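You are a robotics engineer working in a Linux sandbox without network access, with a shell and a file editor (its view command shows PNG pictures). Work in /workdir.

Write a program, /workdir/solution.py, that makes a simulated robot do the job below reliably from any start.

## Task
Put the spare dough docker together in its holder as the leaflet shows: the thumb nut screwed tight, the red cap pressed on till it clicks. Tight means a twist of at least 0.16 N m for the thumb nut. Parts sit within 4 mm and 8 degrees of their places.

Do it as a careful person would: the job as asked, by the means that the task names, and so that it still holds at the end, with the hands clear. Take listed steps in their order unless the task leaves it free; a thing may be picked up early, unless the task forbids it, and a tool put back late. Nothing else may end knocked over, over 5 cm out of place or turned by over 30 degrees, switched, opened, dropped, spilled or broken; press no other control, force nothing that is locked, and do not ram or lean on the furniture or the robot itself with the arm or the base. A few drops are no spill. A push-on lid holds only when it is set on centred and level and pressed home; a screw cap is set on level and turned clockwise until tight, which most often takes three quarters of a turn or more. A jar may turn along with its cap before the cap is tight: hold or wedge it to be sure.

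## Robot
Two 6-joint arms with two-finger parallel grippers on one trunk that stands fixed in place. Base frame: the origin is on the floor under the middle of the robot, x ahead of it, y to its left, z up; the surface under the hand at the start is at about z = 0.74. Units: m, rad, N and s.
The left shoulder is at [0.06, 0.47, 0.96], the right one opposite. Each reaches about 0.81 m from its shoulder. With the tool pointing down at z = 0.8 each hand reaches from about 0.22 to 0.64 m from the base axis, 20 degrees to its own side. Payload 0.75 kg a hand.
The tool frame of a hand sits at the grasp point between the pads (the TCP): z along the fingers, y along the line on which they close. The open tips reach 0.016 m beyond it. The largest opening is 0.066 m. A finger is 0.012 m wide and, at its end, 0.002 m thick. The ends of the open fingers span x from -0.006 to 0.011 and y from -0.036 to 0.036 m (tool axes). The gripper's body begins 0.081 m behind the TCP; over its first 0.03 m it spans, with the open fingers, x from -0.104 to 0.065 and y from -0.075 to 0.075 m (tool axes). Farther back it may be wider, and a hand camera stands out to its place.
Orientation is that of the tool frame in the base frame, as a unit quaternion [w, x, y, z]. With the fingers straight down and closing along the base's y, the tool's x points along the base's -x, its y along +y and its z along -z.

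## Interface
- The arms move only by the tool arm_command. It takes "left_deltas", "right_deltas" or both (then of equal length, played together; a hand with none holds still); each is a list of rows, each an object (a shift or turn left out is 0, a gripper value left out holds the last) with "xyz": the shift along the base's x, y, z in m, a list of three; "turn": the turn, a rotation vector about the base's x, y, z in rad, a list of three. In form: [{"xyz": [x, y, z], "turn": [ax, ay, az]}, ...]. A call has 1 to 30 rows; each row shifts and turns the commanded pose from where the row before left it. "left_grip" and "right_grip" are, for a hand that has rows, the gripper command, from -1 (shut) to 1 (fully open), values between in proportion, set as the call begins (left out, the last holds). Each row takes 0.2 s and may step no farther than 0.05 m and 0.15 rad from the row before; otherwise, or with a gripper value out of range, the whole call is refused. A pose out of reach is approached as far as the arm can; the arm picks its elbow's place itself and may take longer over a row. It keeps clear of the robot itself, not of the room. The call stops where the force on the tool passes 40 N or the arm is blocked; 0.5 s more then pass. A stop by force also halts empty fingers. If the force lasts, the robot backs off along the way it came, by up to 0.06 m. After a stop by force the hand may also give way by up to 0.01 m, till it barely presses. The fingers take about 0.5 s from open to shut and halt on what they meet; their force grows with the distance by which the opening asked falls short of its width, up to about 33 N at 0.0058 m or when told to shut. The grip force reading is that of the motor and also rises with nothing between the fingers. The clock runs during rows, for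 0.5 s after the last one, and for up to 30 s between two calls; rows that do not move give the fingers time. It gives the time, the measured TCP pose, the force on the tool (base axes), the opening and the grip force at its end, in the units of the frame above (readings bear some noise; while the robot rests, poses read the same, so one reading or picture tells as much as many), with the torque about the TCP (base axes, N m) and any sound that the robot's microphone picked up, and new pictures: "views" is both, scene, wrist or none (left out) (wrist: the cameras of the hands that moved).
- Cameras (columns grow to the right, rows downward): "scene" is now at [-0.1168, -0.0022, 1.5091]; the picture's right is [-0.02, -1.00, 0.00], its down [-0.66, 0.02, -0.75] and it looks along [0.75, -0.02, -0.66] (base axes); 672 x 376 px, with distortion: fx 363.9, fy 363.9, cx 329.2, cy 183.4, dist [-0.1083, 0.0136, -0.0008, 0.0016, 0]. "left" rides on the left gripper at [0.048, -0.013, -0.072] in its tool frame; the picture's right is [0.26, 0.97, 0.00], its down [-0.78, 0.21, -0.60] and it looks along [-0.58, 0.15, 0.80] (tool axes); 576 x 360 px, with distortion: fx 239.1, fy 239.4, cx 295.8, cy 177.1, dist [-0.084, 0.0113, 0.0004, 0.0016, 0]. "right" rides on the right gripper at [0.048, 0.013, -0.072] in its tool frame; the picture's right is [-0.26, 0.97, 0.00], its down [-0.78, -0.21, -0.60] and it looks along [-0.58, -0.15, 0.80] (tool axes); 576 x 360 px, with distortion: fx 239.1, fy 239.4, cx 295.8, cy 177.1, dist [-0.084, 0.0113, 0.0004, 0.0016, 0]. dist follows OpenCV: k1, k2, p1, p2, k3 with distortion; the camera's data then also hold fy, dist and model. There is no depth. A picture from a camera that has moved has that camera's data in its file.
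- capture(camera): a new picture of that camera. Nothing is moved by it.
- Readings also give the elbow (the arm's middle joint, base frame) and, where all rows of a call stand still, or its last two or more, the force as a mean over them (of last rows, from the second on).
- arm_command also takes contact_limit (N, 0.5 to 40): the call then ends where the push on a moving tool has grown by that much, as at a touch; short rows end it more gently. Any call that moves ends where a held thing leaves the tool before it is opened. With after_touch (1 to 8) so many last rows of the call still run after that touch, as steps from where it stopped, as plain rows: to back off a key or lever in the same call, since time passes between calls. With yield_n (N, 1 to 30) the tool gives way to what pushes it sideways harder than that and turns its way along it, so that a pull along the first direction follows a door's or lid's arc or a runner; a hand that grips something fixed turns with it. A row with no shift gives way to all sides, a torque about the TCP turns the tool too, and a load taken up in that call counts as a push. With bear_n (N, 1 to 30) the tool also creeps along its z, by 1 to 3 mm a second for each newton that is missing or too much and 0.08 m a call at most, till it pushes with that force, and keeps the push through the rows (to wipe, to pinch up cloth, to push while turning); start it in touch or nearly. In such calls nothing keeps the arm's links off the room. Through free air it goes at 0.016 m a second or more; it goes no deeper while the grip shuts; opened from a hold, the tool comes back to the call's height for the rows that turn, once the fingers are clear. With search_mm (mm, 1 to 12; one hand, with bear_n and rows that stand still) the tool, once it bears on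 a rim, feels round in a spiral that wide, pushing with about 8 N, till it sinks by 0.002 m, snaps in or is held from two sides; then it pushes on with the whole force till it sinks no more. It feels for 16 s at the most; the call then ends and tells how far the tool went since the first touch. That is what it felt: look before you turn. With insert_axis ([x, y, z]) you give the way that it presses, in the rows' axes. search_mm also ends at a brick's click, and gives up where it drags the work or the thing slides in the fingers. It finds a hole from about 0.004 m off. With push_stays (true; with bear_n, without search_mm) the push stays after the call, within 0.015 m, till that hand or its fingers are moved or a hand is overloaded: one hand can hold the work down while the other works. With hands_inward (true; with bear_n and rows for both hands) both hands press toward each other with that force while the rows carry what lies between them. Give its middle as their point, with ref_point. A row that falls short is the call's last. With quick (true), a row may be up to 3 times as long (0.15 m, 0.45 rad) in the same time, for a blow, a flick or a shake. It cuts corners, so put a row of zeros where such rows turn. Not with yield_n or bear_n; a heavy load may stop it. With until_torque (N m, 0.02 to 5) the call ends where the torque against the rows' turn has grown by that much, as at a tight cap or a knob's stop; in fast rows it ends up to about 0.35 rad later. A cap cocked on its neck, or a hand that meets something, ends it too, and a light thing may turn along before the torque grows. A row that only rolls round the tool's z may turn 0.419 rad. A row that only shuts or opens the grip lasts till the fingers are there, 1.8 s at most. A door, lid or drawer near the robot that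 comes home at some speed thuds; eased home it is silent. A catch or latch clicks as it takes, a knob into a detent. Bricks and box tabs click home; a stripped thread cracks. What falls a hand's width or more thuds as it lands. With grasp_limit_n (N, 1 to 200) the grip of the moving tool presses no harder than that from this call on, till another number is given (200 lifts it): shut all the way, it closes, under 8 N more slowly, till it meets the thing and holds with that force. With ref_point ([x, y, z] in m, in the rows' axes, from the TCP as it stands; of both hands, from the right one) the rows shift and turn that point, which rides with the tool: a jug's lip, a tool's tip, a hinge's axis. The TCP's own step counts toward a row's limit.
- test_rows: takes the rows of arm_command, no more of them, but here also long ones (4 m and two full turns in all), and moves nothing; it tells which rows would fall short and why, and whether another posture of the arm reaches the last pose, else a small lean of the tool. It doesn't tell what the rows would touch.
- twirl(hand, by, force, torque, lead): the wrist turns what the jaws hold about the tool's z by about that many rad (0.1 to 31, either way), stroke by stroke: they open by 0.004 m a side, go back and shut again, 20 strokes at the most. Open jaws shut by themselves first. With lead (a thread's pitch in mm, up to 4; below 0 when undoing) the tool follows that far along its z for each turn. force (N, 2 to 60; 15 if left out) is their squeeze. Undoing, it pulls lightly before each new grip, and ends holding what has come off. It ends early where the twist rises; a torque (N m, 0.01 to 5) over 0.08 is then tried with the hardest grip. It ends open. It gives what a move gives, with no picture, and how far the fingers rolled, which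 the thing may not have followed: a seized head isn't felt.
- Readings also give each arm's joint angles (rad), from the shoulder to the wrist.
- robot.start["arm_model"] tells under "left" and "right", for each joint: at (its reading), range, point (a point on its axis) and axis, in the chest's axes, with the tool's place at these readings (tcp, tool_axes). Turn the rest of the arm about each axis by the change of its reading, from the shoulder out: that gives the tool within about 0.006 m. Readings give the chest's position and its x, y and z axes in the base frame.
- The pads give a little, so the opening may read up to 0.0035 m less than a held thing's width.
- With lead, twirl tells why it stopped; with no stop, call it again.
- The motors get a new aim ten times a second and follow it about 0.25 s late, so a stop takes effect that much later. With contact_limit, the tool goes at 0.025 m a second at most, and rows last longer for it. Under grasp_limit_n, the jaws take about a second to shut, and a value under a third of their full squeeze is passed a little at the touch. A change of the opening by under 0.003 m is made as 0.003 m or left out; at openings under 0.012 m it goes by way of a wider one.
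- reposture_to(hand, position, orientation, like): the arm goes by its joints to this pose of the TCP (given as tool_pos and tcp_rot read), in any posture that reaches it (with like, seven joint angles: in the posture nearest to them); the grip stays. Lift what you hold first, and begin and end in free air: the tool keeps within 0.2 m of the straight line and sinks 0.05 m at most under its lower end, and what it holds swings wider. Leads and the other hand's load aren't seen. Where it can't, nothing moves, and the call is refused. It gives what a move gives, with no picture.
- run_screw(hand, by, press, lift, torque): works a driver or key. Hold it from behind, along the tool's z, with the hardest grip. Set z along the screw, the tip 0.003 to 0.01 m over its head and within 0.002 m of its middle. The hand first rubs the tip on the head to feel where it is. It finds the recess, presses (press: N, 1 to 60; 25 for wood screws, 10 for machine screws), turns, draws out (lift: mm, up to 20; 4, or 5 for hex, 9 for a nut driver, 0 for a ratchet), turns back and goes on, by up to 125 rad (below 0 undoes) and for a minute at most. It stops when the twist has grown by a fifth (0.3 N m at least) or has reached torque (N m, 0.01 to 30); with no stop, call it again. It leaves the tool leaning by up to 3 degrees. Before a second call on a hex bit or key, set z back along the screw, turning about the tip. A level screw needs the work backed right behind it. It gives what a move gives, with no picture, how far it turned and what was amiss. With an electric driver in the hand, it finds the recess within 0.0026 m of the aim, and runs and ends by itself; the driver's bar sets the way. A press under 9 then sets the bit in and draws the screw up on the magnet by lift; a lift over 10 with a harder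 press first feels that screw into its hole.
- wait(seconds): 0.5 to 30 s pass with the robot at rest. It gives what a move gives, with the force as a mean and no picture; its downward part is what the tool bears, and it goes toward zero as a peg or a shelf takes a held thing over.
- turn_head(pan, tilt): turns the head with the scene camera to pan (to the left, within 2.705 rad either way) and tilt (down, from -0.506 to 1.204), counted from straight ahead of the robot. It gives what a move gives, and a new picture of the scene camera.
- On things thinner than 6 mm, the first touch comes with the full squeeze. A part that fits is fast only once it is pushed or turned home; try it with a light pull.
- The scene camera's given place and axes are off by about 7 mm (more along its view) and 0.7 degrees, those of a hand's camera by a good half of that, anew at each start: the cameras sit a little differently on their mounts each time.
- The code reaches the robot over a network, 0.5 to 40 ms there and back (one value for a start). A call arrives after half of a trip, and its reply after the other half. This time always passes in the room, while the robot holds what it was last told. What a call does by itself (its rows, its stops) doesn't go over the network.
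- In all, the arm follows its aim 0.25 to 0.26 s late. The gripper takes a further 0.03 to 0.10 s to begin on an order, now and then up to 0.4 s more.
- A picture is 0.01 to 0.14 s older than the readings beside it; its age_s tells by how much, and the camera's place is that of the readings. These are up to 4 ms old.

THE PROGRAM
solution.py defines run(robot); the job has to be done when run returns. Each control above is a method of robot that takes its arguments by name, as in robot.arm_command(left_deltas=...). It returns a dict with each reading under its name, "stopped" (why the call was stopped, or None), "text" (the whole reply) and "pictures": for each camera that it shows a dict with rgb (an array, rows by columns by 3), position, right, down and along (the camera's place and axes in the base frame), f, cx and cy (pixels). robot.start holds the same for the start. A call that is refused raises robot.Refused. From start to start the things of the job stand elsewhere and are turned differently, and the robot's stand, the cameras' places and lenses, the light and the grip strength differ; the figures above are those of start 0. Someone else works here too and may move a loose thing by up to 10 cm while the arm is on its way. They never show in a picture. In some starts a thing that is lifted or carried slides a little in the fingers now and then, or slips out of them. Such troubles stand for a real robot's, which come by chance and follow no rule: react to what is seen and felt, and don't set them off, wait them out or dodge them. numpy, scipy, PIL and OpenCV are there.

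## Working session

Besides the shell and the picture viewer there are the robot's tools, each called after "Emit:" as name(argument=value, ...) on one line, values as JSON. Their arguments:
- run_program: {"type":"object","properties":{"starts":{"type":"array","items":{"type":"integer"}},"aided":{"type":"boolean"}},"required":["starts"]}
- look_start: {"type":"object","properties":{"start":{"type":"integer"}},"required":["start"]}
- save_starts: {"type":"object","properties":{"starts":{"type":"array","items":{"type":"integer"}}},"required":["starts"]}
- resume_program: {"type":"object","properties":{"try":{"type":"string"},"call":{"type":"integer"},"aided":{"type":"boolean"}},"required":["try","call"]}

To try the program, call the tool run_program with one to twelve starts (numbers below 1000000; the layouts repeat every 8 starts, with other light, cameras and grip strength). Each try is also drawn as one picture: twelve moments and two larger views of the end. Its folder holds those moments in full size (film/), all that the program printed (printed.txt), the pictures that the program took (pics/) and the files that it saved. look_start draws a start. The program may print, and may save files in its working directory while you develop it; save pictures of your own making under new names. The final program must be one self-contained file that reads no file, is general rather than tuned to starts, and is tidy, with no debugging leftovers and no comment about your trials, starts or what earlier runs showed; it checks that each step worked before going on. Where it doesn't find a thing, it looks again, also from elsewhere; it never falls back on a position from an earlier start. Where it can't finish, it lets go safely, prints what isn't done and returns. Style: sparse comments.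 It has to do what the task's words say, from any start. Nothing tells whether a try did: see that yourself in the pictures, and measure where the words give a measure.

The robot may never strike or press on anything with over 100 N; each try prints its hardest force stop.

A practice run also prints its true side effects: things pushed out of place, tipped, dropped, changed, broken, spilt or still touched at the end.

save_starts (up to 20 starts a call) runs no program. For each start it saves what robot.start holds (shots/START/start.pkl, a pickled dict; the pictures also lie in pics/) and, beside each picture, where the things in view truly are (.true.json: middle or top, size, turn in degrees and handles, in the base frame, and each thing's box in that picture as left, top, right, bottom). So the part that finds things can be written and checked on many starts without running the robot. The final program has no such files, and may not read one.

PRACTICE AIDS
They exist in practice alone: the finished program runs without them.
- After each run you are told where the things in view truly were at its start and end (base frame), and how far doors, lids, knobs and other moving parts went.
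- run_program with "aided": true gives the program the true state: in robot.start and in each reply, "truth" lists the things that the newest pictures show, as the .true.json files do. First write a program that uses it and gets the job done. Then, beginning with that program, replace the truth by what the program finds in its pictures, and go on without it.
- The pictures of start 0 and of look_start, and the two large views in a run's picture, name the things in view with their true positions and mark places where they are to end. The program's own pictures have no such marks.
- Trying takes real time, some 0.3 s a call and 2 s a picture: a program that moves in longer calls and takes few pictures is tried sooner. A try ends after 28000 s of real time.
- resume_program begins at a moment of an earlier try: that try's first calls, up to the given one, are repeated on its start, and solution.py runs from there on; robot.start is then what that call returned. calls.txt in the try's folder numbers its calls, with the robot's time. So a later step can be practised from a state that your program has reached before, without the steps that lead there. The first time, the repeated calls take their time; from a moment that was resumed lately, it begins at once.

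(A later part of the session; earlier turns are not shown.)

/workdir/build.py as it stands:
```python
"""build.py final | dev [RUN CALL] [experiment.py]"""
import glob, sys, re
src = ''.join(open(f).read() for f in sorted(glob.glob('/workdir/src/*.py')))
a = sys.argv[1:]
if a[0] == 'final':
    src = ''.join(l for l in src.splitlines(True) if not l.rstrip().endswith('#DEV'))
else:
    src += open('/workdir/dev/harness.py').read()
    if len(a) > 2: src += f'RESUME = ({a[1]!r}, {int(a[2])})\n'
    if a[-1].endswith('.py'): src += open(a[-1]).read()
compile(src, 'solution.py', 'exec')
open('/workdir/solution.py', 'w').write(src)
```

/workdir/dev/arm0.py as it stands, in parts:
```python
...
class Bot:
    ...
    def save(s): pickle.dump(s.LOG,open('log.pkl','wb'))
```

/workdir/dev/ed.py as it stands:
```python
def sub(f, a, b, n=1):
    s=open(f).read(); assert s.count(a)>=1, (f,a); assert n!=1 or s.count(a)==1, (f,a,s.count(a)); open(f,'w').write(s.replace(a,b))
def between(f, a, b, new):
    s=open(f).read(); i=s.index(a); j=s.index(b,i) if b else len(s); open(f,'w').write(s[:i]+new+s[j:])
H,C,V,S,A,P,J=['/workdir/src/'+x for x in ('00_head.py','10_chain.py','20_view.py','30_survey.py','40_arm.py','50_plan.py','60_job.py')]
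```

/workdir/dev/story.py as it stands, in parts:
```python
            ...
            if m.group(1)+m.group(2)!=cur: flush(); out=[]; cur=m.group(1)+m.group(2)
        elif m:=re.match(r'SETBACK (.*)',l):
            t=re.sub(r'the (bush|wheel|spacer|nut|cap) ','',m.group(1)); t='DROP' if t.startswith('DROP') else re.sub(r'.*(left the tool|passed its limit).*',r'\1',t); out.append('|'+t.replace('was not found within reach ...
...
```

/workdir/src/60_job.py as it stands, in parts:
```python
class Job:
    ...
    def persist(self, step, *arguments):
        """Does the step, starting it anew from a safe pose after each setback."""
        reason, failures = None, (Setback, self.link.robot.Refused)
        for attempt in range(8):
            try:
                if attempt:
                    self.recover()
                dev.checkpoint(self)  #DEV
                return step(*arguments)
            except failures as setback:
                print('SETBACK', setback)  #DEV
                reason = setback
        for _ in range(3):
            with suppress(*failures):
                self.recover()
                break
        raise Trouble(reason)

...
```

View /workdir/pics/s206.png

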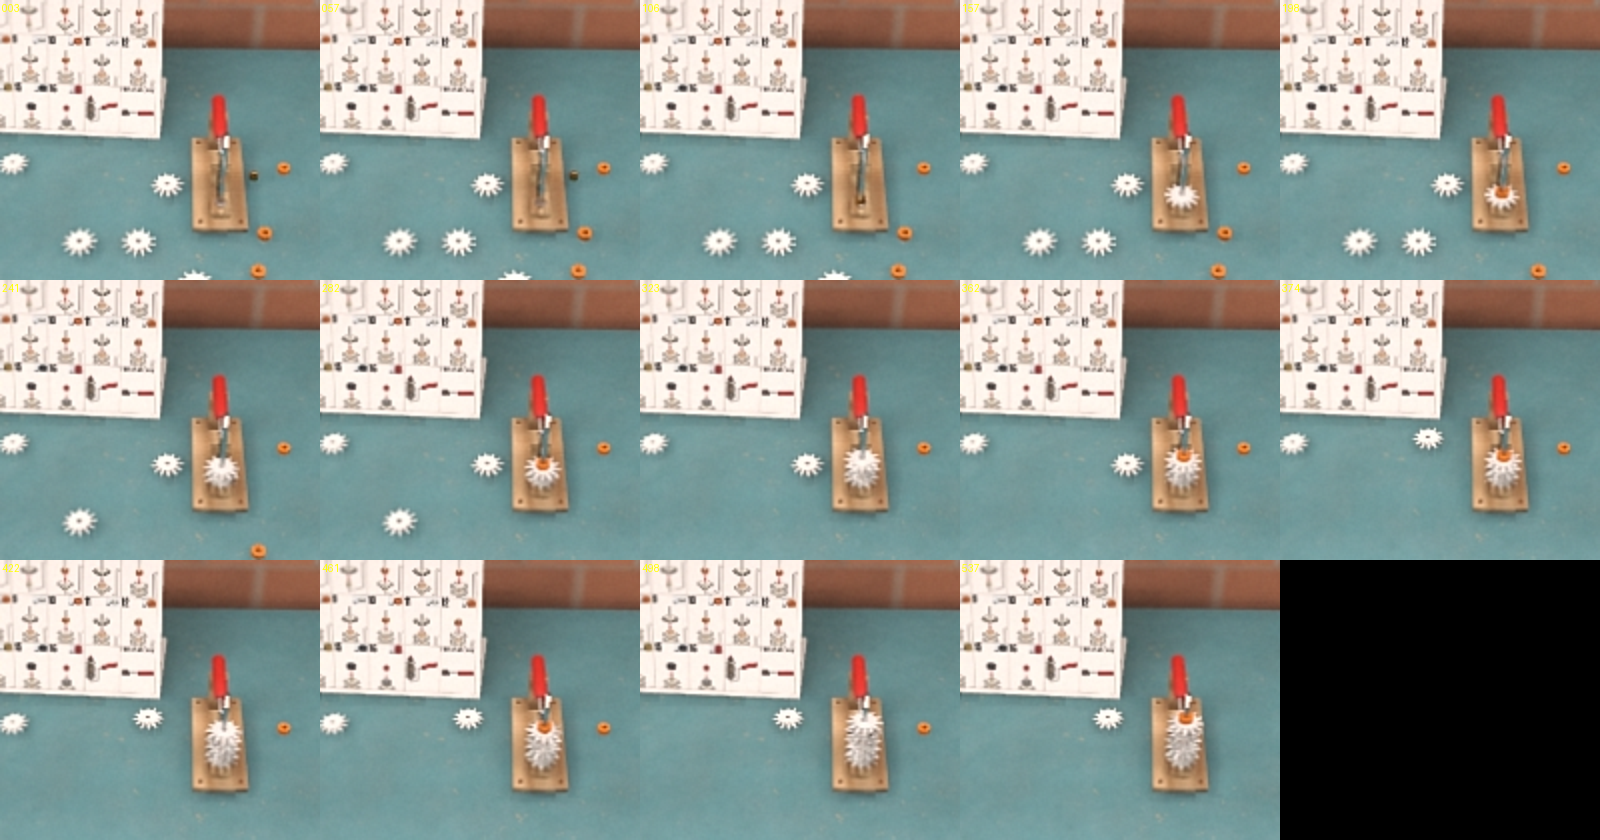

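```bash
cd /workdir && python3 - <<'E'
exec(open('dev/ed.py').read())
sub(J,"                print('SETBACK', setback)  #DEV\n","                print(f'Setback: {setback}.')\n")
E
sed -i "s/r'SETBACK (.\*)'/r'(?:SETBACK|Setback:) (.*)'/" dev/story.py
python3 build.py final && cp solution.py bak/final_c.py && rm -rf bak/src_final_c && cp -r src bak/src_final_c && awk 'length>120{print FNR": "length}' solution.py; grep -n "dev\.\|DEV\|print(" solution.py; python3 -m pyflakes solution.py 2>&1 | head; wc -l solution.py
```

```text
1378:                print(f'Setback: {setback}.')
1401:        print(f"Stopped: {trouble}. Not done: {', '.join(ORDER[job.done:])}.")
1403:        print('The docker is together: the nut is tight and the cap has clicked.')
python3.13: No module named pyflakes
1403 solution.py
```

Emit:
run_program(starts=[320,321,322,323,324,325,326,327,328,329,330,331])

```text
start 320: the program ran to its end; ended at 1106 s after 793 calls; force stops 0; side effects: none; picture: runs/036_start320/film.png
truly, at the start (base frame, m): brass bush middle [0.665, -0.129, 0.744], turned -69.0 degrees; spiked wheel middle [0.421, 0.05, 0.745], turned -72.0 degrees; wheel spacer middle [0.48, -0.126, 0.744], turned -65.0 degrees; spiked wheel middle [0.421, 0.158, 0.745], turned -59.0 degrees; wheel spacer middle [0.548, -0.141, 0.744], turned -106.0 degrees; spiked wheel middle [0.475, 0.254, 0.745], turned -92.0 degrees; wheel spacer middle [0.518, -0.361, 0.744], turned -82.0 degrees; spiked wheel middle [0.525, 0.021, 0.745], turned -48.0 degrees; wheel spacer middle [0.535, -0.207, 0.744], turned -79.0 degrees; spiked wheel middle [0.563, 0.134, 0.745], turned -75.0 degrees; wheel spacer middle [0.59, -0.275, 0.744], turned -83.0 degrees; spiked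 wheel middle [0.6, 0.237, 0.745], turned -36.0 degrees; brass bush middle [0.607, -0.228, 0.744], turned -76.0 degrees; thumb nut middle [0.356, -0.3, 0.746], turned -129.0 degrees; axle cap middle [0.547, -0.299, 0.748], turned -114.0 degrees; docker frame middle [0.626, -0.07, 0.838], turned -90.0 degrees
truly, at the end (base frame, m): brass bush middle [0.535, -0.069, 0.893], turned -78.0 degrees; spiked wheel middle [0.536, -0.07, 0.79], turned -65.0 degrees; wheel spacer middle [0.536, -0.069, 0.799], turned -65.0 degrees; spiked wheel middle [0.535, -0.07, 0.809], turned -65.0 degrees; wheel spacer middle [0.536, -0.07, 0.837], turned -116.0 degrees; spiked wheel middle [0.536, -0.07, 0.846], turned -123.0 degrees; wheel spacer middle [0.536, -0.07, 0.874], turned -47.0 degrees; spiked wheel middle [0.536, -0.07, 0.884], turned -25.0 degrees; wheel spacer middle [0.536, -0.07, 0.818], turned -69.0 degrees; spiked wheel middle [0.536, -0.07, 0.827], turned -92.0 degrees; wheel spacer middle [0.536, -0.07, 0.856], turned -63.0 degrees; spiked wheel middle [0.536, -0.07, 0.865], turned -63.0 degrees; thumb nut middle [0.536, -0.069, 0.906], turned -122.0 degrees; axle cap middle [0.536, -0.069, 0.923], turned -94.0 degrees; docker frame middle [0.626, -0.07, 0.838], turned -90.0 degrees
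Setback: the wheel is not where it was.
The docker is together: the nut is tight and the cap has clicked.

start 321: the program ran to its end; ended at 1083 s after 767 calls; force stops 0; side effects: none; picture: runs/036_start321/film.png
truly, at the start (base frame, m): brass bush middle [0.647, -0.11, 0.744], turned -117.0 degrees; spiked wheel middle [0.453, 0.054, 0.745], turned -116.0 degrees; wheel spacer middle [0.438, -0.065, 0.744], turned -87.0 degrees; spiked wheel middle [0.463, 0.176, 0.745], turned -105.0 degrees; wheel spacer middle [0.381, -0.038, 0.744], turned -103.0 degrees; spiked wheel middle [0.478, 0.386, 0.745], turned -43.0 degrees; wheel spacer middle [0.391, -0.153, 0.744], turned -60.0 degrees; spiked wheel middle [0.58, 0.123, 0.745], turned -75.0 degrees; wheel spacer middle [0.5, -0.108, 0.744], turned -34.0 degrees; spiked wheel middle [0.586, 0.241, 0.745], turned -38.0 degrees; wheel spacer middle [0.55, -0.088, 0.744], turned -78.0 degrees; spiked wheel middle [0.583, 0.391, 0.745], turned -50.0 degrees; brass bush middle [0.597, -0.043, 0.744], turned -88.0 degrees; thumb nut middle [0.522, -0.32, 0.746], turned -118.0 degrees; axle cap middle [0.6, -0.242, 0.748], turned -68.0 degrees; docker frame middle [0.626, 0.03, 0.838], turned -90.0 degrees
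truly, at the end (base frame, m): brass bush middle [0.535, 0.028, 0.893], turned -115.0 degrees; spiked wheel middle [0.535, 0.03, 0.79], turned -110.0 degrees; spiked wheel middle [0.535, 0.029, 0.809], turned -104.0 degrees; spiked wheel middle [0.535, 0.028, 0.884], turned -83.0 degrees; wheel spacer middle [0.535, 0.028, 0.874], turned -57.0 degrees; spiked wheel middle [0.535, 0.029, 0.846], turned -88.0 degrees; wheel spacer middle [0.535, 0.029, 0.856], turned -41.0 degrees; spiked wheel middle [0.535, 0.029, 0.827], turned -59.0 degrees; spiked wheel middle [0.535, 0.029, 0.865], turned -87.0 degrees; thumb nut middle [0.535, 0.029, 0.906], turned -89.0 degrees; axle cap middle [0.535, 0.028, 0.923], turned -45.0 degrees; dough docker leaflet middle [0.805, 0.3, 0.873], turned -105.0 degrees
The docker is together: the nut is tight and the cap has clicked.

start 322: the program ran to its end; ended at 1123 s after 778 calls; force stops 0; side effects: none; picture: runs/036_start322/film.png
truly, at the start (base frame, m): brass bush middle [0.467, 0.029, 0.744], turned -51.0 degrees; spiked wheel middle [0.449, 0.152, 0.745], turned -50.0 degrees; wheel spacer middle [0.54, -0.201, 0.744], turned -104.0 degrees; spiked wheel middle [0.467, 0.251, 0.745], turned -53.0 degrees; wheel spacer middle [0.423, -0.099, 0.744], turned -69.0 degrees; spiked wheel middle [0.405, 0.363, 0.745], turned -57.0 degrees; wheel spacer middle [0.529, -0.296, 0.744], turned -84.0 degrees; spiked wheel middle [0.68, 0.198, 0.745], turned -61.0 degrees; wheel spacer middle [0.515, -0.05, 0.744], turned -96.0 degrees; spiked wheel middle [0.586, 0.199, 0.745], turned -59.0 degrees; wheel spacer middle [0.444, -0.047, 0.744], turned -45.0 degrees; spiked wheel middle [0.613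, 0.326, 0.745], turned -20.0 degrees; brass bush middle [0.653, -0.098, 0.744], turned -82.0 degrees; thumb nut middle [0.362, -0.185, 0.746], turned -107.0 degrees; axle cap middle [0.644, -0.313, 0.748], turned -66.0 degrees; docker frame middle [0.626, 0.03, 0.838], turned -90.0 degrees
truly, at the end (base frame, m): spiked wheel middle [0.536, 0.031, 0.79], turned -59.0 degrees; spiked wheel middle [0.535, 0.031, 0.827], turned -51.0 degrees; wheel spacer middle [0.535, 0.032, 0.856], turned -37.0 degrees; spiked wheel middle [0.535, 0.032, 0.865], turned -89.0 degrees; wheel spacer middle [0.536, 0.032, 0.874], turned -48.0 degrees; spiked wheel middle [0.536, 0.032, 0.884], turned -48.0 degrees; spiked wheel middle [0.535, 0.031, 0.809], turned -84.0 degrees; spiked wheel middle [0.535, 0.031, 0.846], turned -57.0 degrees; brass bush middle [0.536, 0.032, 0.893], turned -57.0 degrees; thumb nut middle [0.536, 0.032, 0.906], turned -99.0 degrees; axle cap middle [0.536, 0.032, 0.923], turned -21.0 degrees
The docker is together: the nut is tight and the cap has clicked.

start 323: the program ran to its end; ended at 1127 s after 790 calls; force stops 0; side effects: none; picture: runs/036_start323/film.png
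truly, at the start (base frame, m): brass bush middle [0.527, -0.029, 0.744], turned -101.0 degrees; spiked wheel middle [0.419, 0.128, 0.745], turned -104.0 degrees; wheel spacer middle [0.583, -0.196, 0.744], turned -107.0 degrees; spiked wheel middle [0.446, 0.261, 0.745], turned -94.0 degrees; wheel spacer middle [0.49, -0.118, 0.744], turned -109.0 degrees; spiked wheel middle [0.361, 0.281, 0.745], turned -43.0 degrees; wheel spacer middle [0.397, -0.189, 0.744], turned -67.0 degrees; spiked wheel middle [0.512, 0.139, 0.745], turned -77.0 degrees; wheel spacer middle [0.485, -0.056, 0.744], turned -61.0 degrees; spiked wheel middle [0.638, 0.197, 0.745], turned -74.0 degrees; wheel spacer middle [0.426, -0.057, 0.744], turned -42.0 degrees; spiked wheel middle [0.589, 0.382, 0.745], turned -47.0 degrees; brass bush middle [0.663, -0.17, 0.744], turned -100.0 degrees; thumb nut middle [0.525, -0.24, 0.746], turned -93.0 degrees; axle cap middle [0.557, -0.147, 0.748], turned -86.0 degrees; docker frame middle [0.626, 0.03, 0.838], turned -90.0 degrees
truly, at the end (base frame, m): brass bush middle [0.536, 0.031, 0.893], turned -134.0 degrees; spiked wheel middle [0.535, 0.03, 0.809], turned -88.0 degrees; wheel spacer middle [0.536, 0.031, 0.874], turned -75.0 degrees; spiked wheel middle [0.535, 0.031, 0.827], turned -117.0 degrees; spiked wheel middle [0.535, 0.031, 0.846], turned -54.0 degrees; wheel spacer middle [0.535, 0.031, 0.856], turned -43.0 degrees; spiked wheel middle [0.535, 0.03, 0.79], turned -88.0 degrees; spiked wheel middle [0.535, 0.031, 0.865], turned -89.0 degrees; spiked wheel middle [0.536, 0.031, 0.884], turned -84.0 degrees; thumb nut middle [0.536, 0.032, 0.906], turned -73.0 degrees; axle cap middle [0.536, 0.032, 0.923], turned -87.0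 degrees
The docker is together: the nut is tight and the cap has clicked.

start 324: the program ran to its end; ended at 1136 s after 824 calls; force stops 0; side effects: none; picture: runs/036_start324/film.png
truly, at the start (base frame, m): brass bush middle [0.607, -0.146, 0.744], turned -80.0 degrees; spiked wheel middle [0.428, 0.047, 0.745], turned -95.0 degrees; wheel spacer middle [0.468, -0.086, 0.744], turned -97.0 degrees; spiked wheel middle [0.426, 0.132, 0.745], turned -56.0 degrees; wheel spacer middle [0.467, -0.274, 0.744], turned -92.0 degrees; spiked wheel middle [0.473, 0.275, 0.745], turned -71.0 degrees; wheel spacer middle [0.395, -0.199, 0.744], turned -107.0 degrees; spiked wheel middle [0.671, 0.095, 0.745], turned -68.0 degrees; wheel spacer middle [0.517, -0.198, 0.744], turned -61.0 degrees; spiked wheel middle [0.527, 0.11, 0.745], turned -42.0 degrees; wheel spacer middle [0.666, -0.158, 0.744], turned -79.0 degrees; spiked wheel middle [0.607, 0.237, 0.745], turned -35.0 degrees; brass bush middle [0.578, -0.223, 0.744], turned -97.0 degrees; thumb nut middle [0.577, -0.325, 0.746], turned -80.0 degrees; axle cap middle [0.687, -0.236, 0.748], turned -102.0 degrees; docker frame middle [0.626, -0.07, 0.838], turned -90.0 degrees
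truly, at the end (base frame, m): brass bush middle [0.534, -0.071, 0.893], turned -81.0 degrees; spiked wheel middle [0.534, -0.07, 0.846], turned -95.0 degrees; wheel spacer middle [0.535, -0.07, 0.799], turned -91.0 degrees; spiked wheel middle [0.534, -0.07, 0.809], turned -50.0 degrees; wheel spacer middle [0.534, -0.071, 0.856], turned -78.0 degrees; spiked wheel middle [0.534, -0.071, 0.884], turned -82.0 degrees; wheel spacer middle [0.534, -0.07, 0.837], turned -91.0 degrees; spiked wheel middle [0.534, -0.07, 0.827], turned -78.0 degrees; wheel spacer middle [0.534, -0.07, 0.818], turned -35.0 degrees; spiked wheel middle [0.535, -0.07, 0.79], turned -58.0 degrees; wheel spacer middle [0.534, -0.071, 0.874], turned -74.0 degrees; spiked wheel middle [0.534, -0.071, 0.865], turned -65.0 degrees; thumb nut middle [0.534, -0.072, 0.906], turned -57.0 degrees; axle cap middle [0.534, -0.072, 0.923], turned -69.0 degrees; docker frame middle [0.625, -0.07, 0.838], turned -90.0 degrees
Setback: the wheel is not where it was.
The docker is together: the nut is tight and the cap has clicked.

start 325: the program ran to its end; ended at 1115 s after 786 calls; force stops 0; side effects: none; picture: runs/036_start325/film.png
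truly, at the start (base frame, m): brass bush middle [0.615, -0.198, 0.744], turned -68.0 degrees; spiked wheel middle [0.4, -0.062, 0.745], turned -100.0 degrees; wheel spacer middle [0.527, -0.138, 0.744], turned -114.0 degrees; spiked wheel middle [0.451, 0.125, 0.745], turned -83.0 degrees; wheel spacer middle [0.478, -0.183, 0.744], turned -114.0 degrees; spiked wheel middle [0.393, 0.227, 0.745], turned -60.0 degrees; wheel spacer middle [0.513, -0.339, 0.744], turned -69.0 degrees; spiked wheel middle [0.518, 0.027, 0.745], turned -62.0 degrees; wheel spacer middle [0.637, -0.269, 0.744], turned -67.0 degrees; spiked wheel middle [0.545, 0.157, 0.745], turned -21.0 degrees; wheel spacer middle [0.563, -0.237, 0.744], turned -75.0 degrees; spiked wheel middle [0.543, 0.265, 0.745], turned -18.0 degrees; brass bush middle [0.695, -0.258, 0.744], turned -91.0 degrees; thumb nut middle [0.599, -0.441, 0.746], turned -100.0 degrees; axle cap middle [0.656, -0.377, 0.748], turned -70.0 degrees; docker frame middle [0.626, -0.07, 0.838], turned -90.0 degrees
truly, at the end (base frame, m): spiked wheel middle [0.536, -0.07, 0.79], turned -99.0 degrees; wheel spacer middle [0.535, -0.071, 0.818], turned -115.0 degrees; spiked wheel middle [0.536, -0.071, 0.809], turned -95.0 degrees; spiked wheel middle [0.536, -0.071, 0.865], turned -55.0 degrees; wheel spacer middle [0.536, -0.071, 0.856], turned -25.0 degrees; spiked wheel middle [0.536, -0.071, 0.846], turned -85.0 degrees; wheel spacer middle [0.536, -0.072, 0.874], turned -55.0 degrees; spiked wheel middle [0.536, -0.071, 0.827], turned -32.0 degrees; wheel spacer middle [0.536, -0.071, 0.837], turned -62.0 degrees; spiked wheel middle [0.535, -0.072, 0.884], turned -24.0 degrees; brass bush middle [0.535, -0.072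, 0.893], turned -42.0 degrees; thumb nut middle [0.535, -0.072, 0.906], turned -65.0 degrees; axle cap middle [0.535, -0.072, 0.923], turned -35.0 degrees; dough docker leaflet middle [0.784, 0.249, 0.873], turned -101.0 degrees; docker frame middle [0.626, -0.07, 0.838], turned -90.0 degrees
Setback: the wheel is not where it was.
The docker is together: the nut is tight and the cap has clicked.

start 326: the program ran to its end; ended at 1060 s after 774 calls; force stops 0; side effects: none; picture: runs/036_start326/film.png
truly, at the start (base frame, m): brass bush middle [0.626, -0.134, 0.744], turned -108.0 degrees; spiked wheel middle [0.393, -0.028, 0.745], turned -84.0 degrees; wheel spacer middle [0.418, -0.125, 0.744], turned -81.0 degrees; spiked wheel middle [0.474, 0.062, 0.745], turned -70.0 degrees; wheel spacer middle [0.367, -0.168, 0.744], turned -56.0 degrees; spiked wheel middle [0.347, 0.133, 0.745], turned -69.0 degrees; wheel spacer middle [0.471, -0.27, 0.744], turned -94.0 degrees; spiked wheel middle [0.602, 0.019, 0.745], turned -53.0 degrees; wheel spacer middle [0.645, -0.189, 0.744], turned -55.0 degrees; spiked wheel middle [0.473, 0.157, 0.745], turned -53.0 degrees; wheel spacer middle [0.494, -0.141, 0.744], turned -45.0 degrees; spiked wheel middle [0.653, 0.299, 0.745], turned -42.0 degrees; brass bush middle [0.625, -0.307, 0.744], turned -85.0 degrees; thumb nut middle [0.392, -0.378, 0.746], turned -122.0 degrees; axle cap middle [0.588, -0.421, 0.748], turned -94.0 degrees; docker frame middle [0.626, -0.07, 0.838], turned -90.0 degrees
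truly, at the end (base frame, m): spiked wheel middle [0.536, -0.07, 0.79], turned -103.0 degrees; wheel spacer middle [0.536, -0.07, 0.818], turned -81.0 degrees; spiked wheel middle [0.536, -0.07, 0.809], turned -59.0 degrees; wheel spacer middle [0.536, -0.071, 0.837], turned -64.0 degrees; spiked wheel middle [0.536, -0.071, 0.865], turned -65.0 degrees; wheel spacer middle [0.536, -0.071, 0.856], turned -77.0 degrees; spiked wheel middle [0.536, -0.071, 0.846], turned -50.0 degrees; wheel spacer middle [0.536, -0.071, 0.874], turned -35.0 degrees; spiked wheel middle [0.536, -0.07, 0.827], turned -65.0 degrees; spiked wheel middle [0.536, -0.071, 0.884], turned -55.0 degrees; brass bush middle [0.536, -0.071, 0.893], turned -40.0 degrees; thumb nut middle [0.535, -0.071, 0.906], turned -97.0 degrees; axle cap middle [0.535, -0.071, 0.923], turned -61.0 degrees; docker frame middle [0.626, -0.07, 0.838], turned -90.0 degrees
Setback: the right arm stopped: stopped in row 7 (right hand): the held thing left the tool; the commanded pose is now the measured one.
The docker is together: the nut is tight and the cap has clicked.

start 327: the program ran to its end; ended at 1164 s after 837 calls; force stops 0; side effects: none; picture: runs/036_start327/film.png
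truly, at the start (base frame, m): brass bush middle [0.599, -0.068, 0.744], turned -123.0 degrees; spiked wheel middle [0.44, 0.075, 0.745], turned -119.0 degrees; wheel spacer middle [0.453, -0.044, 0.744], turned -96.0 degrees; spiked wheel middle [0.452, 0.182, 0.745], turned -113.0 degrees; wheel spacer middle [0.423, -0.166, 0.744], turned -50.0 degrees; spiked wheel middle [0.459, 0.345, 0.745], turned -30.0 degrees; wheel spacer middle [0.374, -0.162, 0.744], turned -41.0 degrees; spiked wheel middle [0.651, 0.118, 0.745], turned -91.0 degrees; wheel spacer middle [0.537, -0.103, 0.744], turned -38.0 degrees; spiked wheel middle [0.544, 0.233, 0.745], turned -44.0 degrees; wheel spacer middle [0.42, -0.088, 0.744], turned -47.0 degrees; spiked wheel middle [0.606, 0.373, 0.745], turned -22.0 degrees; brass bush middle [0.592, -0.197, 0.744], turned -70.0 degrees; thumb nut middle [0.448, -0.279, 0.746], turned -58.0 degrees; axle cap middle [0.545, -0.27, 0.748], turned -53.0 degrees; docker frame middle [0.626, 0.03, 0.838], turned -90.0 degrees
truly, at the end (base frame, m): spiked wheel middle [0.535, 0.03, 0.79], turned -116.0 degrees; spiked wheel middle [0.535, 0.03, 0.809], turned -104.0 degrees; wheel spacer middle [0.535, 0.03, 0.874], turned -39.0 degrees; spiked wheel middle [0.535, 0.03, 0.865], turned -57.0 degrees; wheel spacer middle [0.536, 0.03, 0.856], turned -34.0 degrees; spiked wheel middle [0.536, 0.03, 0.846], turned -83.0 degrees; spiked wheel middle [0.535, 0.03, 0.827], turned -55.0 degrees; wheel spacer middle [0.535, 0.03, 0.837], turned -53.0 degrees; spiked wheel middle [0.535, 0.03, 0.884], turned -47.0 degrees; brass bush middle [0.535, 0.03, 0.893], turned -32.0 degrees; thumb nut middle [0.535, 0.03, 0.906], turned -37.0 degrees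; axle cap middle [0.535, 0.03, 0.923], turned -30.0 degrees
Setback: the spacer is not where it was.
The docker is together: the nut is tight and the cap has clicked.

start 328: the program ran to its end; ended at 1076 s after 775 calls; force stops 0; side effects: none; picture: runs/036_start328/film.png
truly, at the start (base frame, m): brass bush middle [0.665, -0.129, 0.744], turned -69.0 degrees; spiked wheel middle [0.421, 0.05, 0.745], turned -72.0 degrees; wheel spacer middle [0.48, -0.126, 0.744], turned -65.0 degrees; spiked wheel middle [0.421, 0.158, 0.745], turned -59.0 degrees; wheel spacer middle [0.548, -0.141, 0.744], turned -106.0 degrees; spiked wheel middle [0.475, 0.254, 0.745], turned -92.0 degrees; wheel spacer middle [0.518, -0.361, 0.744], turned -82.0 degrees; spiked wheel middle [0.525, 0.021, 0.745], turned -48.0 degrees; wheel spacer middle [0.535, -0.207, 0.744], turned -79.0 degrees; spiked wheel middle [0.563, 0.134, 0.745], turned -75.0 degrees; wheel spacer middle [0.59, -0.275, 0.744], turned -83.0 degrees; spiked wheel middle [0.6, 0.237, 0.745], turned -36.0 degrees; brass bush middle [0.607, -0.228, 0.744], turned -76.0 degrees; thumb nut middle [0.356, -0.3, 0.746], turned -129.0 degrees; axle cap middle [0.547, -0.299, 0.748], turned -114.0 degrees; docker frame middle [0.626, -0.07, 0.838], turned -90.0 degrees
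truly, at the end (base frame, m): brass bush middle [0.534, -0.071, 0.893], turned -60.0 degrees; spiked wheel middle [0.535, -0.07, 0.79], turned -64.0 degrees; wheel spacer middle [0.535, -0.07, 0.799], turned -68.0 degrees; spiked wheel middle [0.535, -0.07, 0.827], turned -53.0 degrees; wheel spacer middle [0.535, -0.07, 0.837], turned -108.0 degrees; spiked wheel middle [0.535, -0.07, 0.865], turned -113.0 degrees; wheel spacer middle [0.535, -0.07, 0.874], turned -48.0 degrees; spiked wheel middle [0.535, -0.07, 0.809], turned -37.0 degrees; wheel spacer middle [0.535, -0.07, 0.818], turned -67.0 degrees; spiked wheel middle [0.535, -0.07, 0.846], turned -97.0 degrees; wheel spacer middle [0.535, -0.07, 0.856], turned -67.0 degrees; spiked wheel middle [0.535, -0.071, 0.884], turned -55.0 degrees; thumb nut middle [0.535, -0.07, 0.906], turned -121.0 degrees; axle cap middle [0.535, -0.071, 0.923], turned -92.0 degrees; docker frame middle [0.625, -0.07, 0.838], turned -90.0 degrees
The docker is together: the nut is tight and the cap has clicked.

start 329: the program ran to its end; ended at 1129 s after 791 calls; force stops 0; side effects: none; picture: runs/036_start329/film.png
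truly, at the start (base frame, m): brass bush middle [0.647, -0.11, 0.744], turned -117.0 degrees; spiked wheel middle [0.453, 0.054, 0.745], turned -116.0 degrees; wheel spacer middle [0.438, -0.065, 0.744], turned -87.0 degrees; spiked wheel middle [0.463, 0.176, 0.745], turned -105.0 degrees; wheel spacer middle [0.381, -0.038, 0.744], turned -103.0 degrees; spiked wheel middle [0.478, 0.386, 0.745], turned -43.0 degrees; wheel spacer middle [0.391, -0.153, 0.744], turned -60.0 degrees; spiked wheel middle [0.58, 0.123, 0.745], turned -75.0 degrees; wheel spacer middle [0.5, -0.108, 0.744], turned -34.0 degrees; spiked wheel middle [0.586, 0.241, 0.745], turned -38.0 degrees; wheel spacer middle [0.55, -0.088, 0.744], turned -78.0 degrees; spiked wheel middle [0.583, 0.391, 0.745], turned -50.0 degrees; brass bush middle [0.597, -0.043, 0.744], turned -88.0 degrees; thumb nut middle [0.522, -0.32, 0.746], turned -118.0 degrees; axle cap middle [0.6, -0.242, 0.748], turned -68.0 degrees
truly, at the end (base frame, m): brass bush middle [0.535, 0.03, 0.893], turned -129.0 degrees; spiked wheel middle [0.535, 0.03, 0.79], turned -120.0 degrees; spiked wheel middle [0.535, 0.03, 0.809], turned -119.0 degrees; spiked wheel middle [0.535, 0.03, 0.884], turned -103.0 degrees; wheel spacer middle [0.535, 0.03, 0.874], turned -62.0 degrees; spiked wheel middle [0.535, 0.03, 0.846], turned -93.0 degrees; wheel spacer middle [0.535, 0.03, 0.856], turned -42.0 degrees; spiked wheel middle [0.535, 0.03, 0.827], turned -63.0 degrees; spiked wheel middle [0.535, 0.03, 0.865], turned -92.0 degrees; thumb nut middle [0.535, 0.03, 0.906], turned -89.0 degrees; axle cap middle [0.535, 0.03, 0.923], turned -45.0 degrees; dough docker leaflet middle [0.805, 0.3, 0.873], turned -105.0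 degrees
The docker is together: the nut is tight and the cap has clicked.

start 330: the program ran to its end; ended at 1104 s after 783 calls; force stops 0; side effects: none; picture: runs/036_start330/film.png
truly, at the start (base frame, m): spiked wheel middle [0.449, 0.152, 0.745], turned -50.0 degrees; wheel spacer middle [0.54, -0.201, 0.744], turned -104.0 degrees; spiked wheel middle [0.467, 0.251, 0.745], turned -53.0 degrees; wheel spacer middle [0.423, -0.099, 0.744], turned -69.0 degrees; spiked wheel middle [0.405, 0.363, 0.745], turned -57.0 degrees; wheel spacer middle [0.529, -0.296, 0.744], turned -84.0 degrees; spiked wheel middle [0.68, 0.198, 0.745], turned -61.0 degrees; wheel spacer middle [0.515, -0.05, 0.744], turned -96.0 degrees; spiked wheel middle [0.586, 0.199, 0.745], turned -59.0 degrees; wheel spacer middle [0.444, -0.047, 0.744], turned -45.0 degrees; spiked wheel middle [0.613, 0.326, 0.745], turned -20.0 degrees; brass bush middle [0.653, -0.098, 0.744], turned -82.0 degrees; thumb nut middle [0.362, -0.185, 0.746], turned -107.0 degrees; axle cap middle [0.644, -0.313, 0.748], turned -66.0 degrees; docker frame middle [0.626, 0.03, 0.838], turned -90.0 degrees
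truly, at the end (base frame, m): spiked wheel middle [0.535, 0.03, 0.79], turned -60.0 degrees; spiked wheel middle [0.535, 0.03, 0.827], turned -60.0 degrees; wheel spacer middle [0.535, 0.03, 0.856], turned -42.0 degrees; spiked wheel middle [0.535, 0.03, 0.865], turned -89.0 degrees; wheel spacer middle [0.535, 0.03, 0.874], turned -59.0 degrees; spiked wheel middle [0.535, 0.03, 0.884], turned -48.0 degrees; spiked wheel middle [0.535, 0.03, 0.809], turned -74.0 degrees; spiked wheel middle [0.535, 0.03, 0.846], turned -60.0 degrees; brass bush middle [0.536, 0.03, 0.893], turned -56.0 degrees; thumb nut middle [0.535, 0.03, 0.906], turned -98.0 degrees; axle cap middle [0.535, 0.03, 0.923], turned -20.0 degrees
The docker is together: the nut is tight and the cap has clicked.

start 331: the program ran to its end; ended at 1119 s after 777 calls; force stops 0; side effects: none; picture: runs/036_start331/film.png
truly, at the start (base frame, m): brass bush middle [0.527, -0.029, 0.744], turned -101.0 degrees; spiked wheel middle [0.419, 0.128, 0.745], turned -104.0 degrees; wheel spacer middle [0.583, -0.196, 0.744], turned -107.0 degrees; spiked wheel middle [0.446, 0.261, 0.745], turned -94.0 degrees; wheel spacer middle [0.49, -0.118, 0.744], turned -109.0 degrees; spiked wheel middle [0.361, 0.281, 0.745], turned -43.0 degrees; wheel spacer middle [0.397, -0.189, 0.744], turned -67.0 degrees; spiked wheel middle [0.512, 0.139, 0.745], turned -77.0 degrees; wheel spacer middle [0.485, -0.056, 0.744], turned -61.0 degrees; spiked wheel middle [0.638, 0.197, 0.745], turned -74.0 degrees; wheel spacer middle [0.426, -0.057, 0.744], turned -42.0 degrees; spiked wheel middle [0.589, 0.382, 0.745], turned -47.0 degrees; brass bush middle [0.663, -0.17, 0.744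], turned -100.0 degrees; thumb nut middle [0.525, -0.24, 0.746], turned -93.0 degrees; axle cap middle [0.557, -0.147, 0.748], turned -86.0 degrees; docker frame middle [0.626, 0.03, 0.838], turned -90.0 degrees
truly, at the end (base frame, m): brass bush middle [0.536, 0.031, 0.893], turned -151.0 degrees; spiked wheel middle [0.535, 0.03, 0.809], turned -89.0 degrees; wheel spacer middle [0.536, 0.031, 0.874], turned -72.0 degrees; spiked wheel middle [0.535, 0.03, 0.827], turned -116.0 degrees; spiked wheel middle [0.535, 0.03, 0.846], turned -55.0 degrees; wheel spacer middle [0.535, 0.03, 0.856], turned -40.0 degrees; spiked wheel middle [0.536, 0.03, 0.79], turned -89.0 degrees; wheel spacer middle [0.535, 0.03, 0.837], turned -41.0 degrees; spiked wheel middle [0.535, 0.031, 0.865], turned -92.0 degrees; spiked wheel middle [0.535, 0.031, 0.884], turned -88.0 degrees; thumb nut middle [0.536, 0.031, 0.906], turned -73.0 degrees; axle cap middle [0.536, 0.031, 0.923], turned -87.0 degrees
The docker is together: the nut is tight and the cap has clicked.
```

```bash
cd /workdir && cmp solution.py runs/036_start320/solution.py && cmp solution.py bak/final_c.py && echo same; grep -nE "open\(|pickle|import os|truth|start [0-9]|run0" solution.py; grep -n "#" solution.py | cut -c1-170; python3 - <<'E'
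from PIL import Image, ImageDraw
import glob
W=Image.new('RGB',(6*260,2*330))
for i,d in enumerate(sorted(glob.glob('/workdir/runs/036_*'))):
    f=sorted(glob.glob(d+'/film/*.png'))[-1]; im=Image.open(f).convert('RGB'); w,h=im.size
    im=im.crop((int(w*.38),int(h*.22),int(w*.62),int(h*.22)+int(w*.24*330/260))).resize((260,330),Image.BICUBIC); ImageDraw.Draw(im).text((3,3),d[-3:],fill=(255,255,0)); W.paste(im,(i%6*260,i//6*330))
W.save('/workdir/pics/ends036.png')
E
```

```text
same
17:TILT, STEEP, FLAT = deg(49), deg(-15), deg(55)  # of the fingers: usual, to set a part upright, to draw it closer
23:FINE = (2, 1.2, .8, .8)  # how many pixels a close fit looks for edges, round by round
24:CORNER = np.array([.0086, 0, .016])  # the fingertips' lower corner, in tool axes
36:Hold = namedtuple('Hold', 'kind centre tilt')  # centre in tool axes; the tool's tilt that holds it level
122:        self.errors = np.zeros(14)  # joint zeros, camera turn, camera shift, lean of the arm's foot
731:                # The robot rounds each row, so round here and carry the remainder.
784:        self.link.call('wait', seconds=.5)  # the picture lags, so the arm has to be at rest
849:    # Middle along the handle, half length, half width and top of the plate, the block, the cheeks with the handle.
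932:    # Swinging aside should take the hand back rather than on, so that the part stays in the picture.
978:    # Where the left hand looks at the table from (x, y, z, azimuth, tilt); the right hand mirrors it.
989:        self.offered = False  # whether the next part has been over the axle and so may be on it
1073:        # No other part may follow one that was lost over the axle till that one has been found.
1108:        # Mostly the table stops the fingers; too deep on a wheel's hub, they would wedge between its spikes.
1195:        level = max(level, AXLE_TOP - .1 / np.cos(self.hold.tilt))  # keeps the gripper's body off the axle
```

View /workdir/pics/ends036.png

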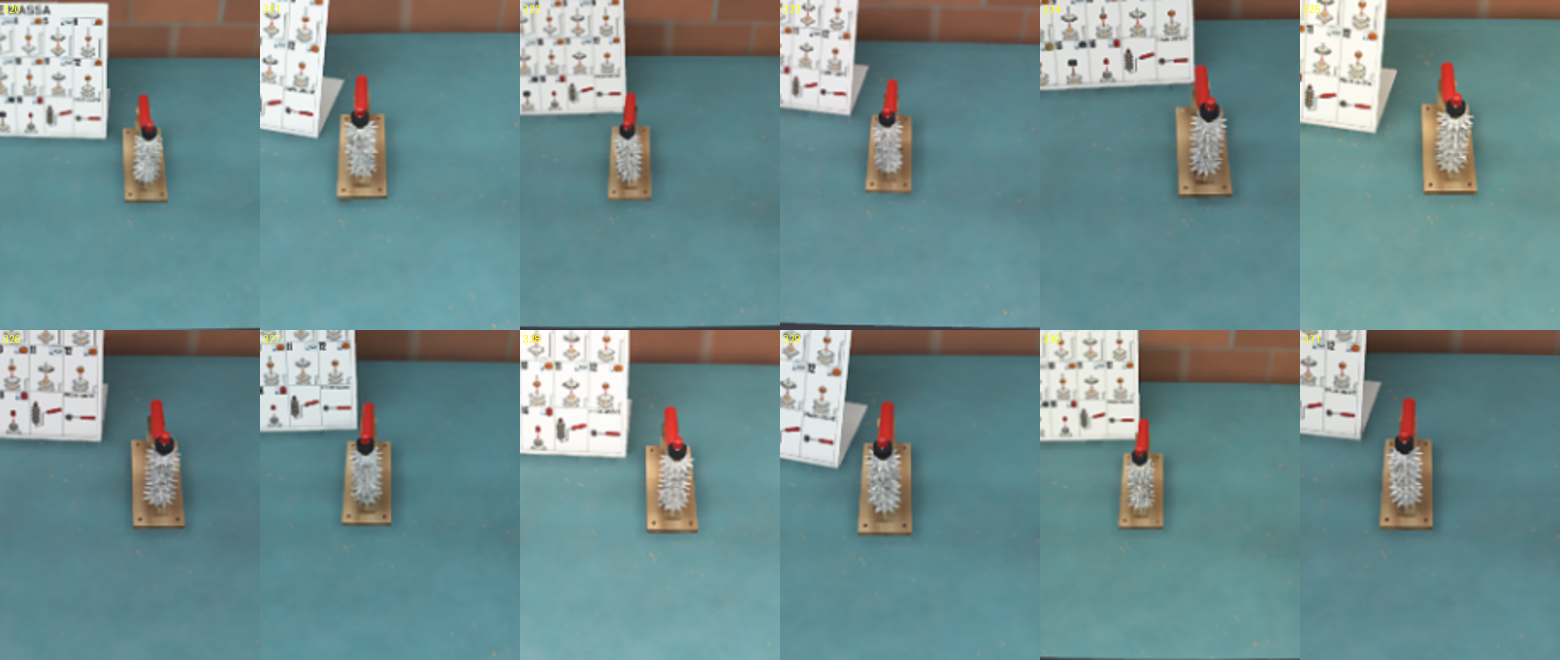

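View /workdir/runs/036_start326/film.png

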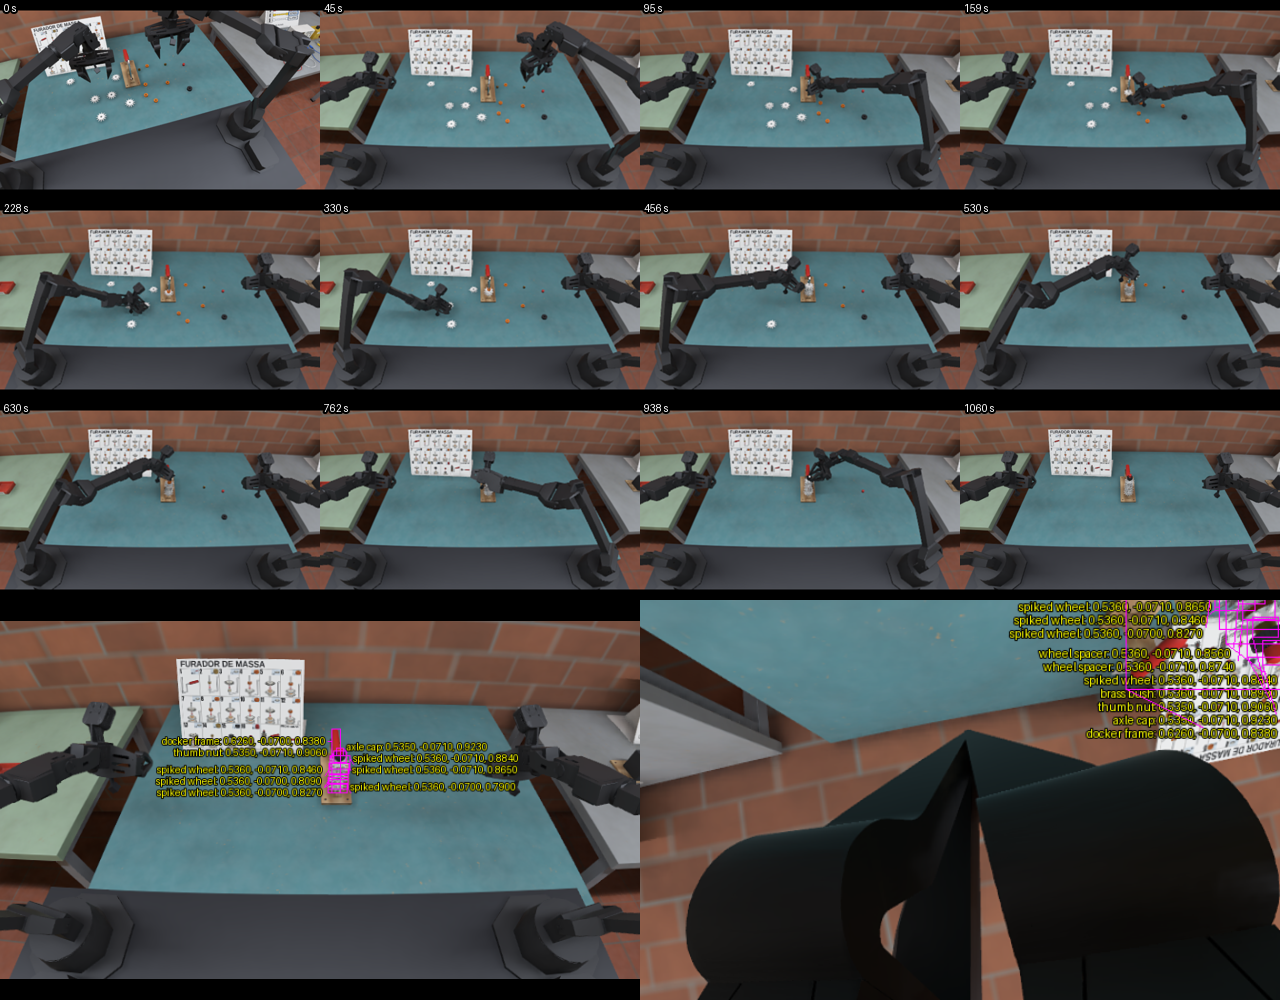

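```bash
cd /workdir && cmp solution.py bak/final_c.py && echo same && python3 -m py_compile solution.py && wc -l solution.py && grep -nE "open\(|pickle|imread|imwrite|np\.load|np\.save|truth" solution.py | head; ls; ls -d */ | head -50
```

```text
same
1403 solution.py
__pycache__
bak
build.py
dev
pics
runs
shots
solution.py
src
start0
__pycache__/
bak/
dev/
pics/
runs/
shots/
src/
start0/
```

```bash
cd /workdir && find . -maxdepth 3 -type d -path "*run036*" | head -40
```

```text
(no output)
```

```bash
cd /workdir && ls runs | tail -8; d=$(ls -d runs/* | tail -1); ls $d | head -40; find runs -path "*036*" -name printed.txt | head -20
```

```text
036_start324
036_start325
036_start326
036_start327
036_start328
036_start329
036_start330
036_start331
calls.txt
film
film.png
pics
printed.txt
solution.py
runs/036_start331/printed.txt
runs/036_start324/printed.txt
runs/036_start322/printed.txt
runs/036_start330/printed.txt
runs/036_start325/printed.txt
runs/036_start326/printed.txt
runs/036_start320/printed.txt
runs/036_start323/printed.txt
runs/036_start329/printed.txt
runs/036_start327/printed.txt
runs/036_start328/printed.txt
runs/036_start321/printed.txt
```

```bash
cd /workdir && for s in 320 321 322 323 324 325 326 327 328 329 330 331; do echo "== $s"; cmp solution.py runs/036_start$s/solution.py; cat runs/036_start$s/printed.txt | head -30; done; grep -n -i -E "slip|left the|thud|drop" runs/036_start326/calls.txt | head
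```

```text
== 320
Setback: the wheel is not where it was.
The docker is together: the nut is tight and the cap has clicked.
== 321
The docker is together: the nut is tight and the cap has clicked.
== 322
The docker is together: the nut is tight and the cap has clicked.
== 323
The docker is together: the nut is tight and the cap has clicked.
== 324
Setback: the wheel is not where it was.
The docker is together: the nut is tight and the cap has clicked.
== 325
Setback: the wheel is not where it was.
The docker is together: the nut is tight and the cap has clicked.
== 326
Setback: the right arm stopped: stopped in row 7 (right hand): the held thing left the tool; the commanded pose is now the measured one.
The docker is together: the nut is tight and the cap has clicked.
== 327
Setback: the spacer is not where it was.
The docker is together: the nut is tight and the cap has clicked.
== 328
The docker is together: the nut is tight and the cap has clicked.
== 329
The docker is together: the nut is tight and the cap has clicked.
== 330
The docker is together: the nut is tight and the cap has clicked.
== 331
The docker is together: the nut is tight and the cap has clicked.
```

```bash
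cd /workdir/runs/036_start326 && wc -l calls.txt && head -5 calls.txt | cut -c1-300 && grep -n -i -E "stop|left the" calls.txt | cut -c1-220 | head -30; ls pics | wc -l; ls pics | head -200 | tr '\n' ' '; ls film
```

```text
774 calls.txt
1 2.4 s reposture_to
2 4.8 s reposture_to
3 6.0 s turn_head
4 7.1 s arm_command
5 8.8 s reposture_to
230
000_left.json 000_left.png 000_right.json 000_right.png 000_scene.json 000_scene.png 003_scene.json 003_scene.png 007_left.json 007_left.png 011_left.json 011_left.png 014_left.json 014_left.png 018_left.json 018_left.png 021_left.json 021_left.png 025_left.json 025_left.png 028_left.json 028_left.png 034_right.json 034_right.png 038_right.json 038_right.png 041_right.json 041_right.png 045_right.json 045_right.png 048_right.json 048_right.png 051_right.json 051_right.png 055_right.json 055_right.png 057_scene.json 057_scene.png 063_right.json 063_right.png 066_right.json 066_right.png 080_right.json 080_right.png 084_right.json 084_right.png 101_right.json 101_right.png 106_scene.json 106_scene.png 112_right.json 112_right.png 115_right.json 115_right.png 128_right.json 128_right.png 131_right.json 131_right.png 143_right.json 143_right.png 153_right.json 153_right.png 157_right.json 157_right.png 160_scene.json 160_scene.png 165_right.json 165_right.png 169_right.json 169_right.png 182_right.json 182_right.png 185_right.json 185_right.png 205_right.json 205_right.png 210_scene.json 210_scene.png 215_left.json 215_left.png 218_left.json 218_left.png 234_left.json 234_left.png 237_left.json 237_left.png 249_left.json 249_left.png 253_scene.json 253_scene.png 258_right.json 258_right.png 261_right.json 261_right.png 274_right.json 274_right.png 277_right.json 277_right.png 290_right.json 290_right.png 295_scene.json 295_scene.png 300_left.json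 300_left.png 303_left.json 303_left.png 317_left.json 317_left.png 320_left.json 320_left.png 331_left.json 331_left.png 335_scene.json 335_scene.png 340_right.json 340_right.png 343_right.json 343_right.png 356_right.json 356_right.png 359_right.json 359_right.png 374_right.json 374_right.png 378_scene.json 378_scene.png 383_left.json 383_left.png 386_left.json 386_left.png 401_left.json 401_left.png 404_left.json 404_left.png 417_left.json 417_left.png 422_scene.json 422_scene.png 427_right.json 427_right.png 430_right.json 430_right.png 442_right.json 442_right.png 446_right.json 446_right.png 458_right.json 458_right.png 462_scene.json 462_scene.png 467_left.json 467_left.png 470_left.json 470_left.png 482_left.json 482_left.png 486_left.json 486_left.png 500_left.json 500_left.png 504_scene.json 504_scene.png 509_right.json 509_right.png 512_right.json 512_right.png 524_right.json 524_right.png 528_right.json 528_right.png 540_right.json 540_right.png 544_scene.json 544_scene.png 549_left.json 549_left.png 552_left.json 552_left.png 563_left.json 563_left.png 566_left.json 566_left.png 577_left.json 577_left.png 581_scene.json 581_scene.png 586_right.json 586_right.png 589_right.json 589_right.png 603_right.json 603_right.png 606_right.json 606_right.png 618_right.json 618_right.png 622_scene.json 622_scene.png 627_right.json 627_right.png 00_0s.png
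01_45s.png
02_95s.png
03_159s.png
04_228s.png
05_330s.png
06_456s.png
07_530s.png
08_630s.png
09_762s.png
10_938s.png
11_1060s.png
```

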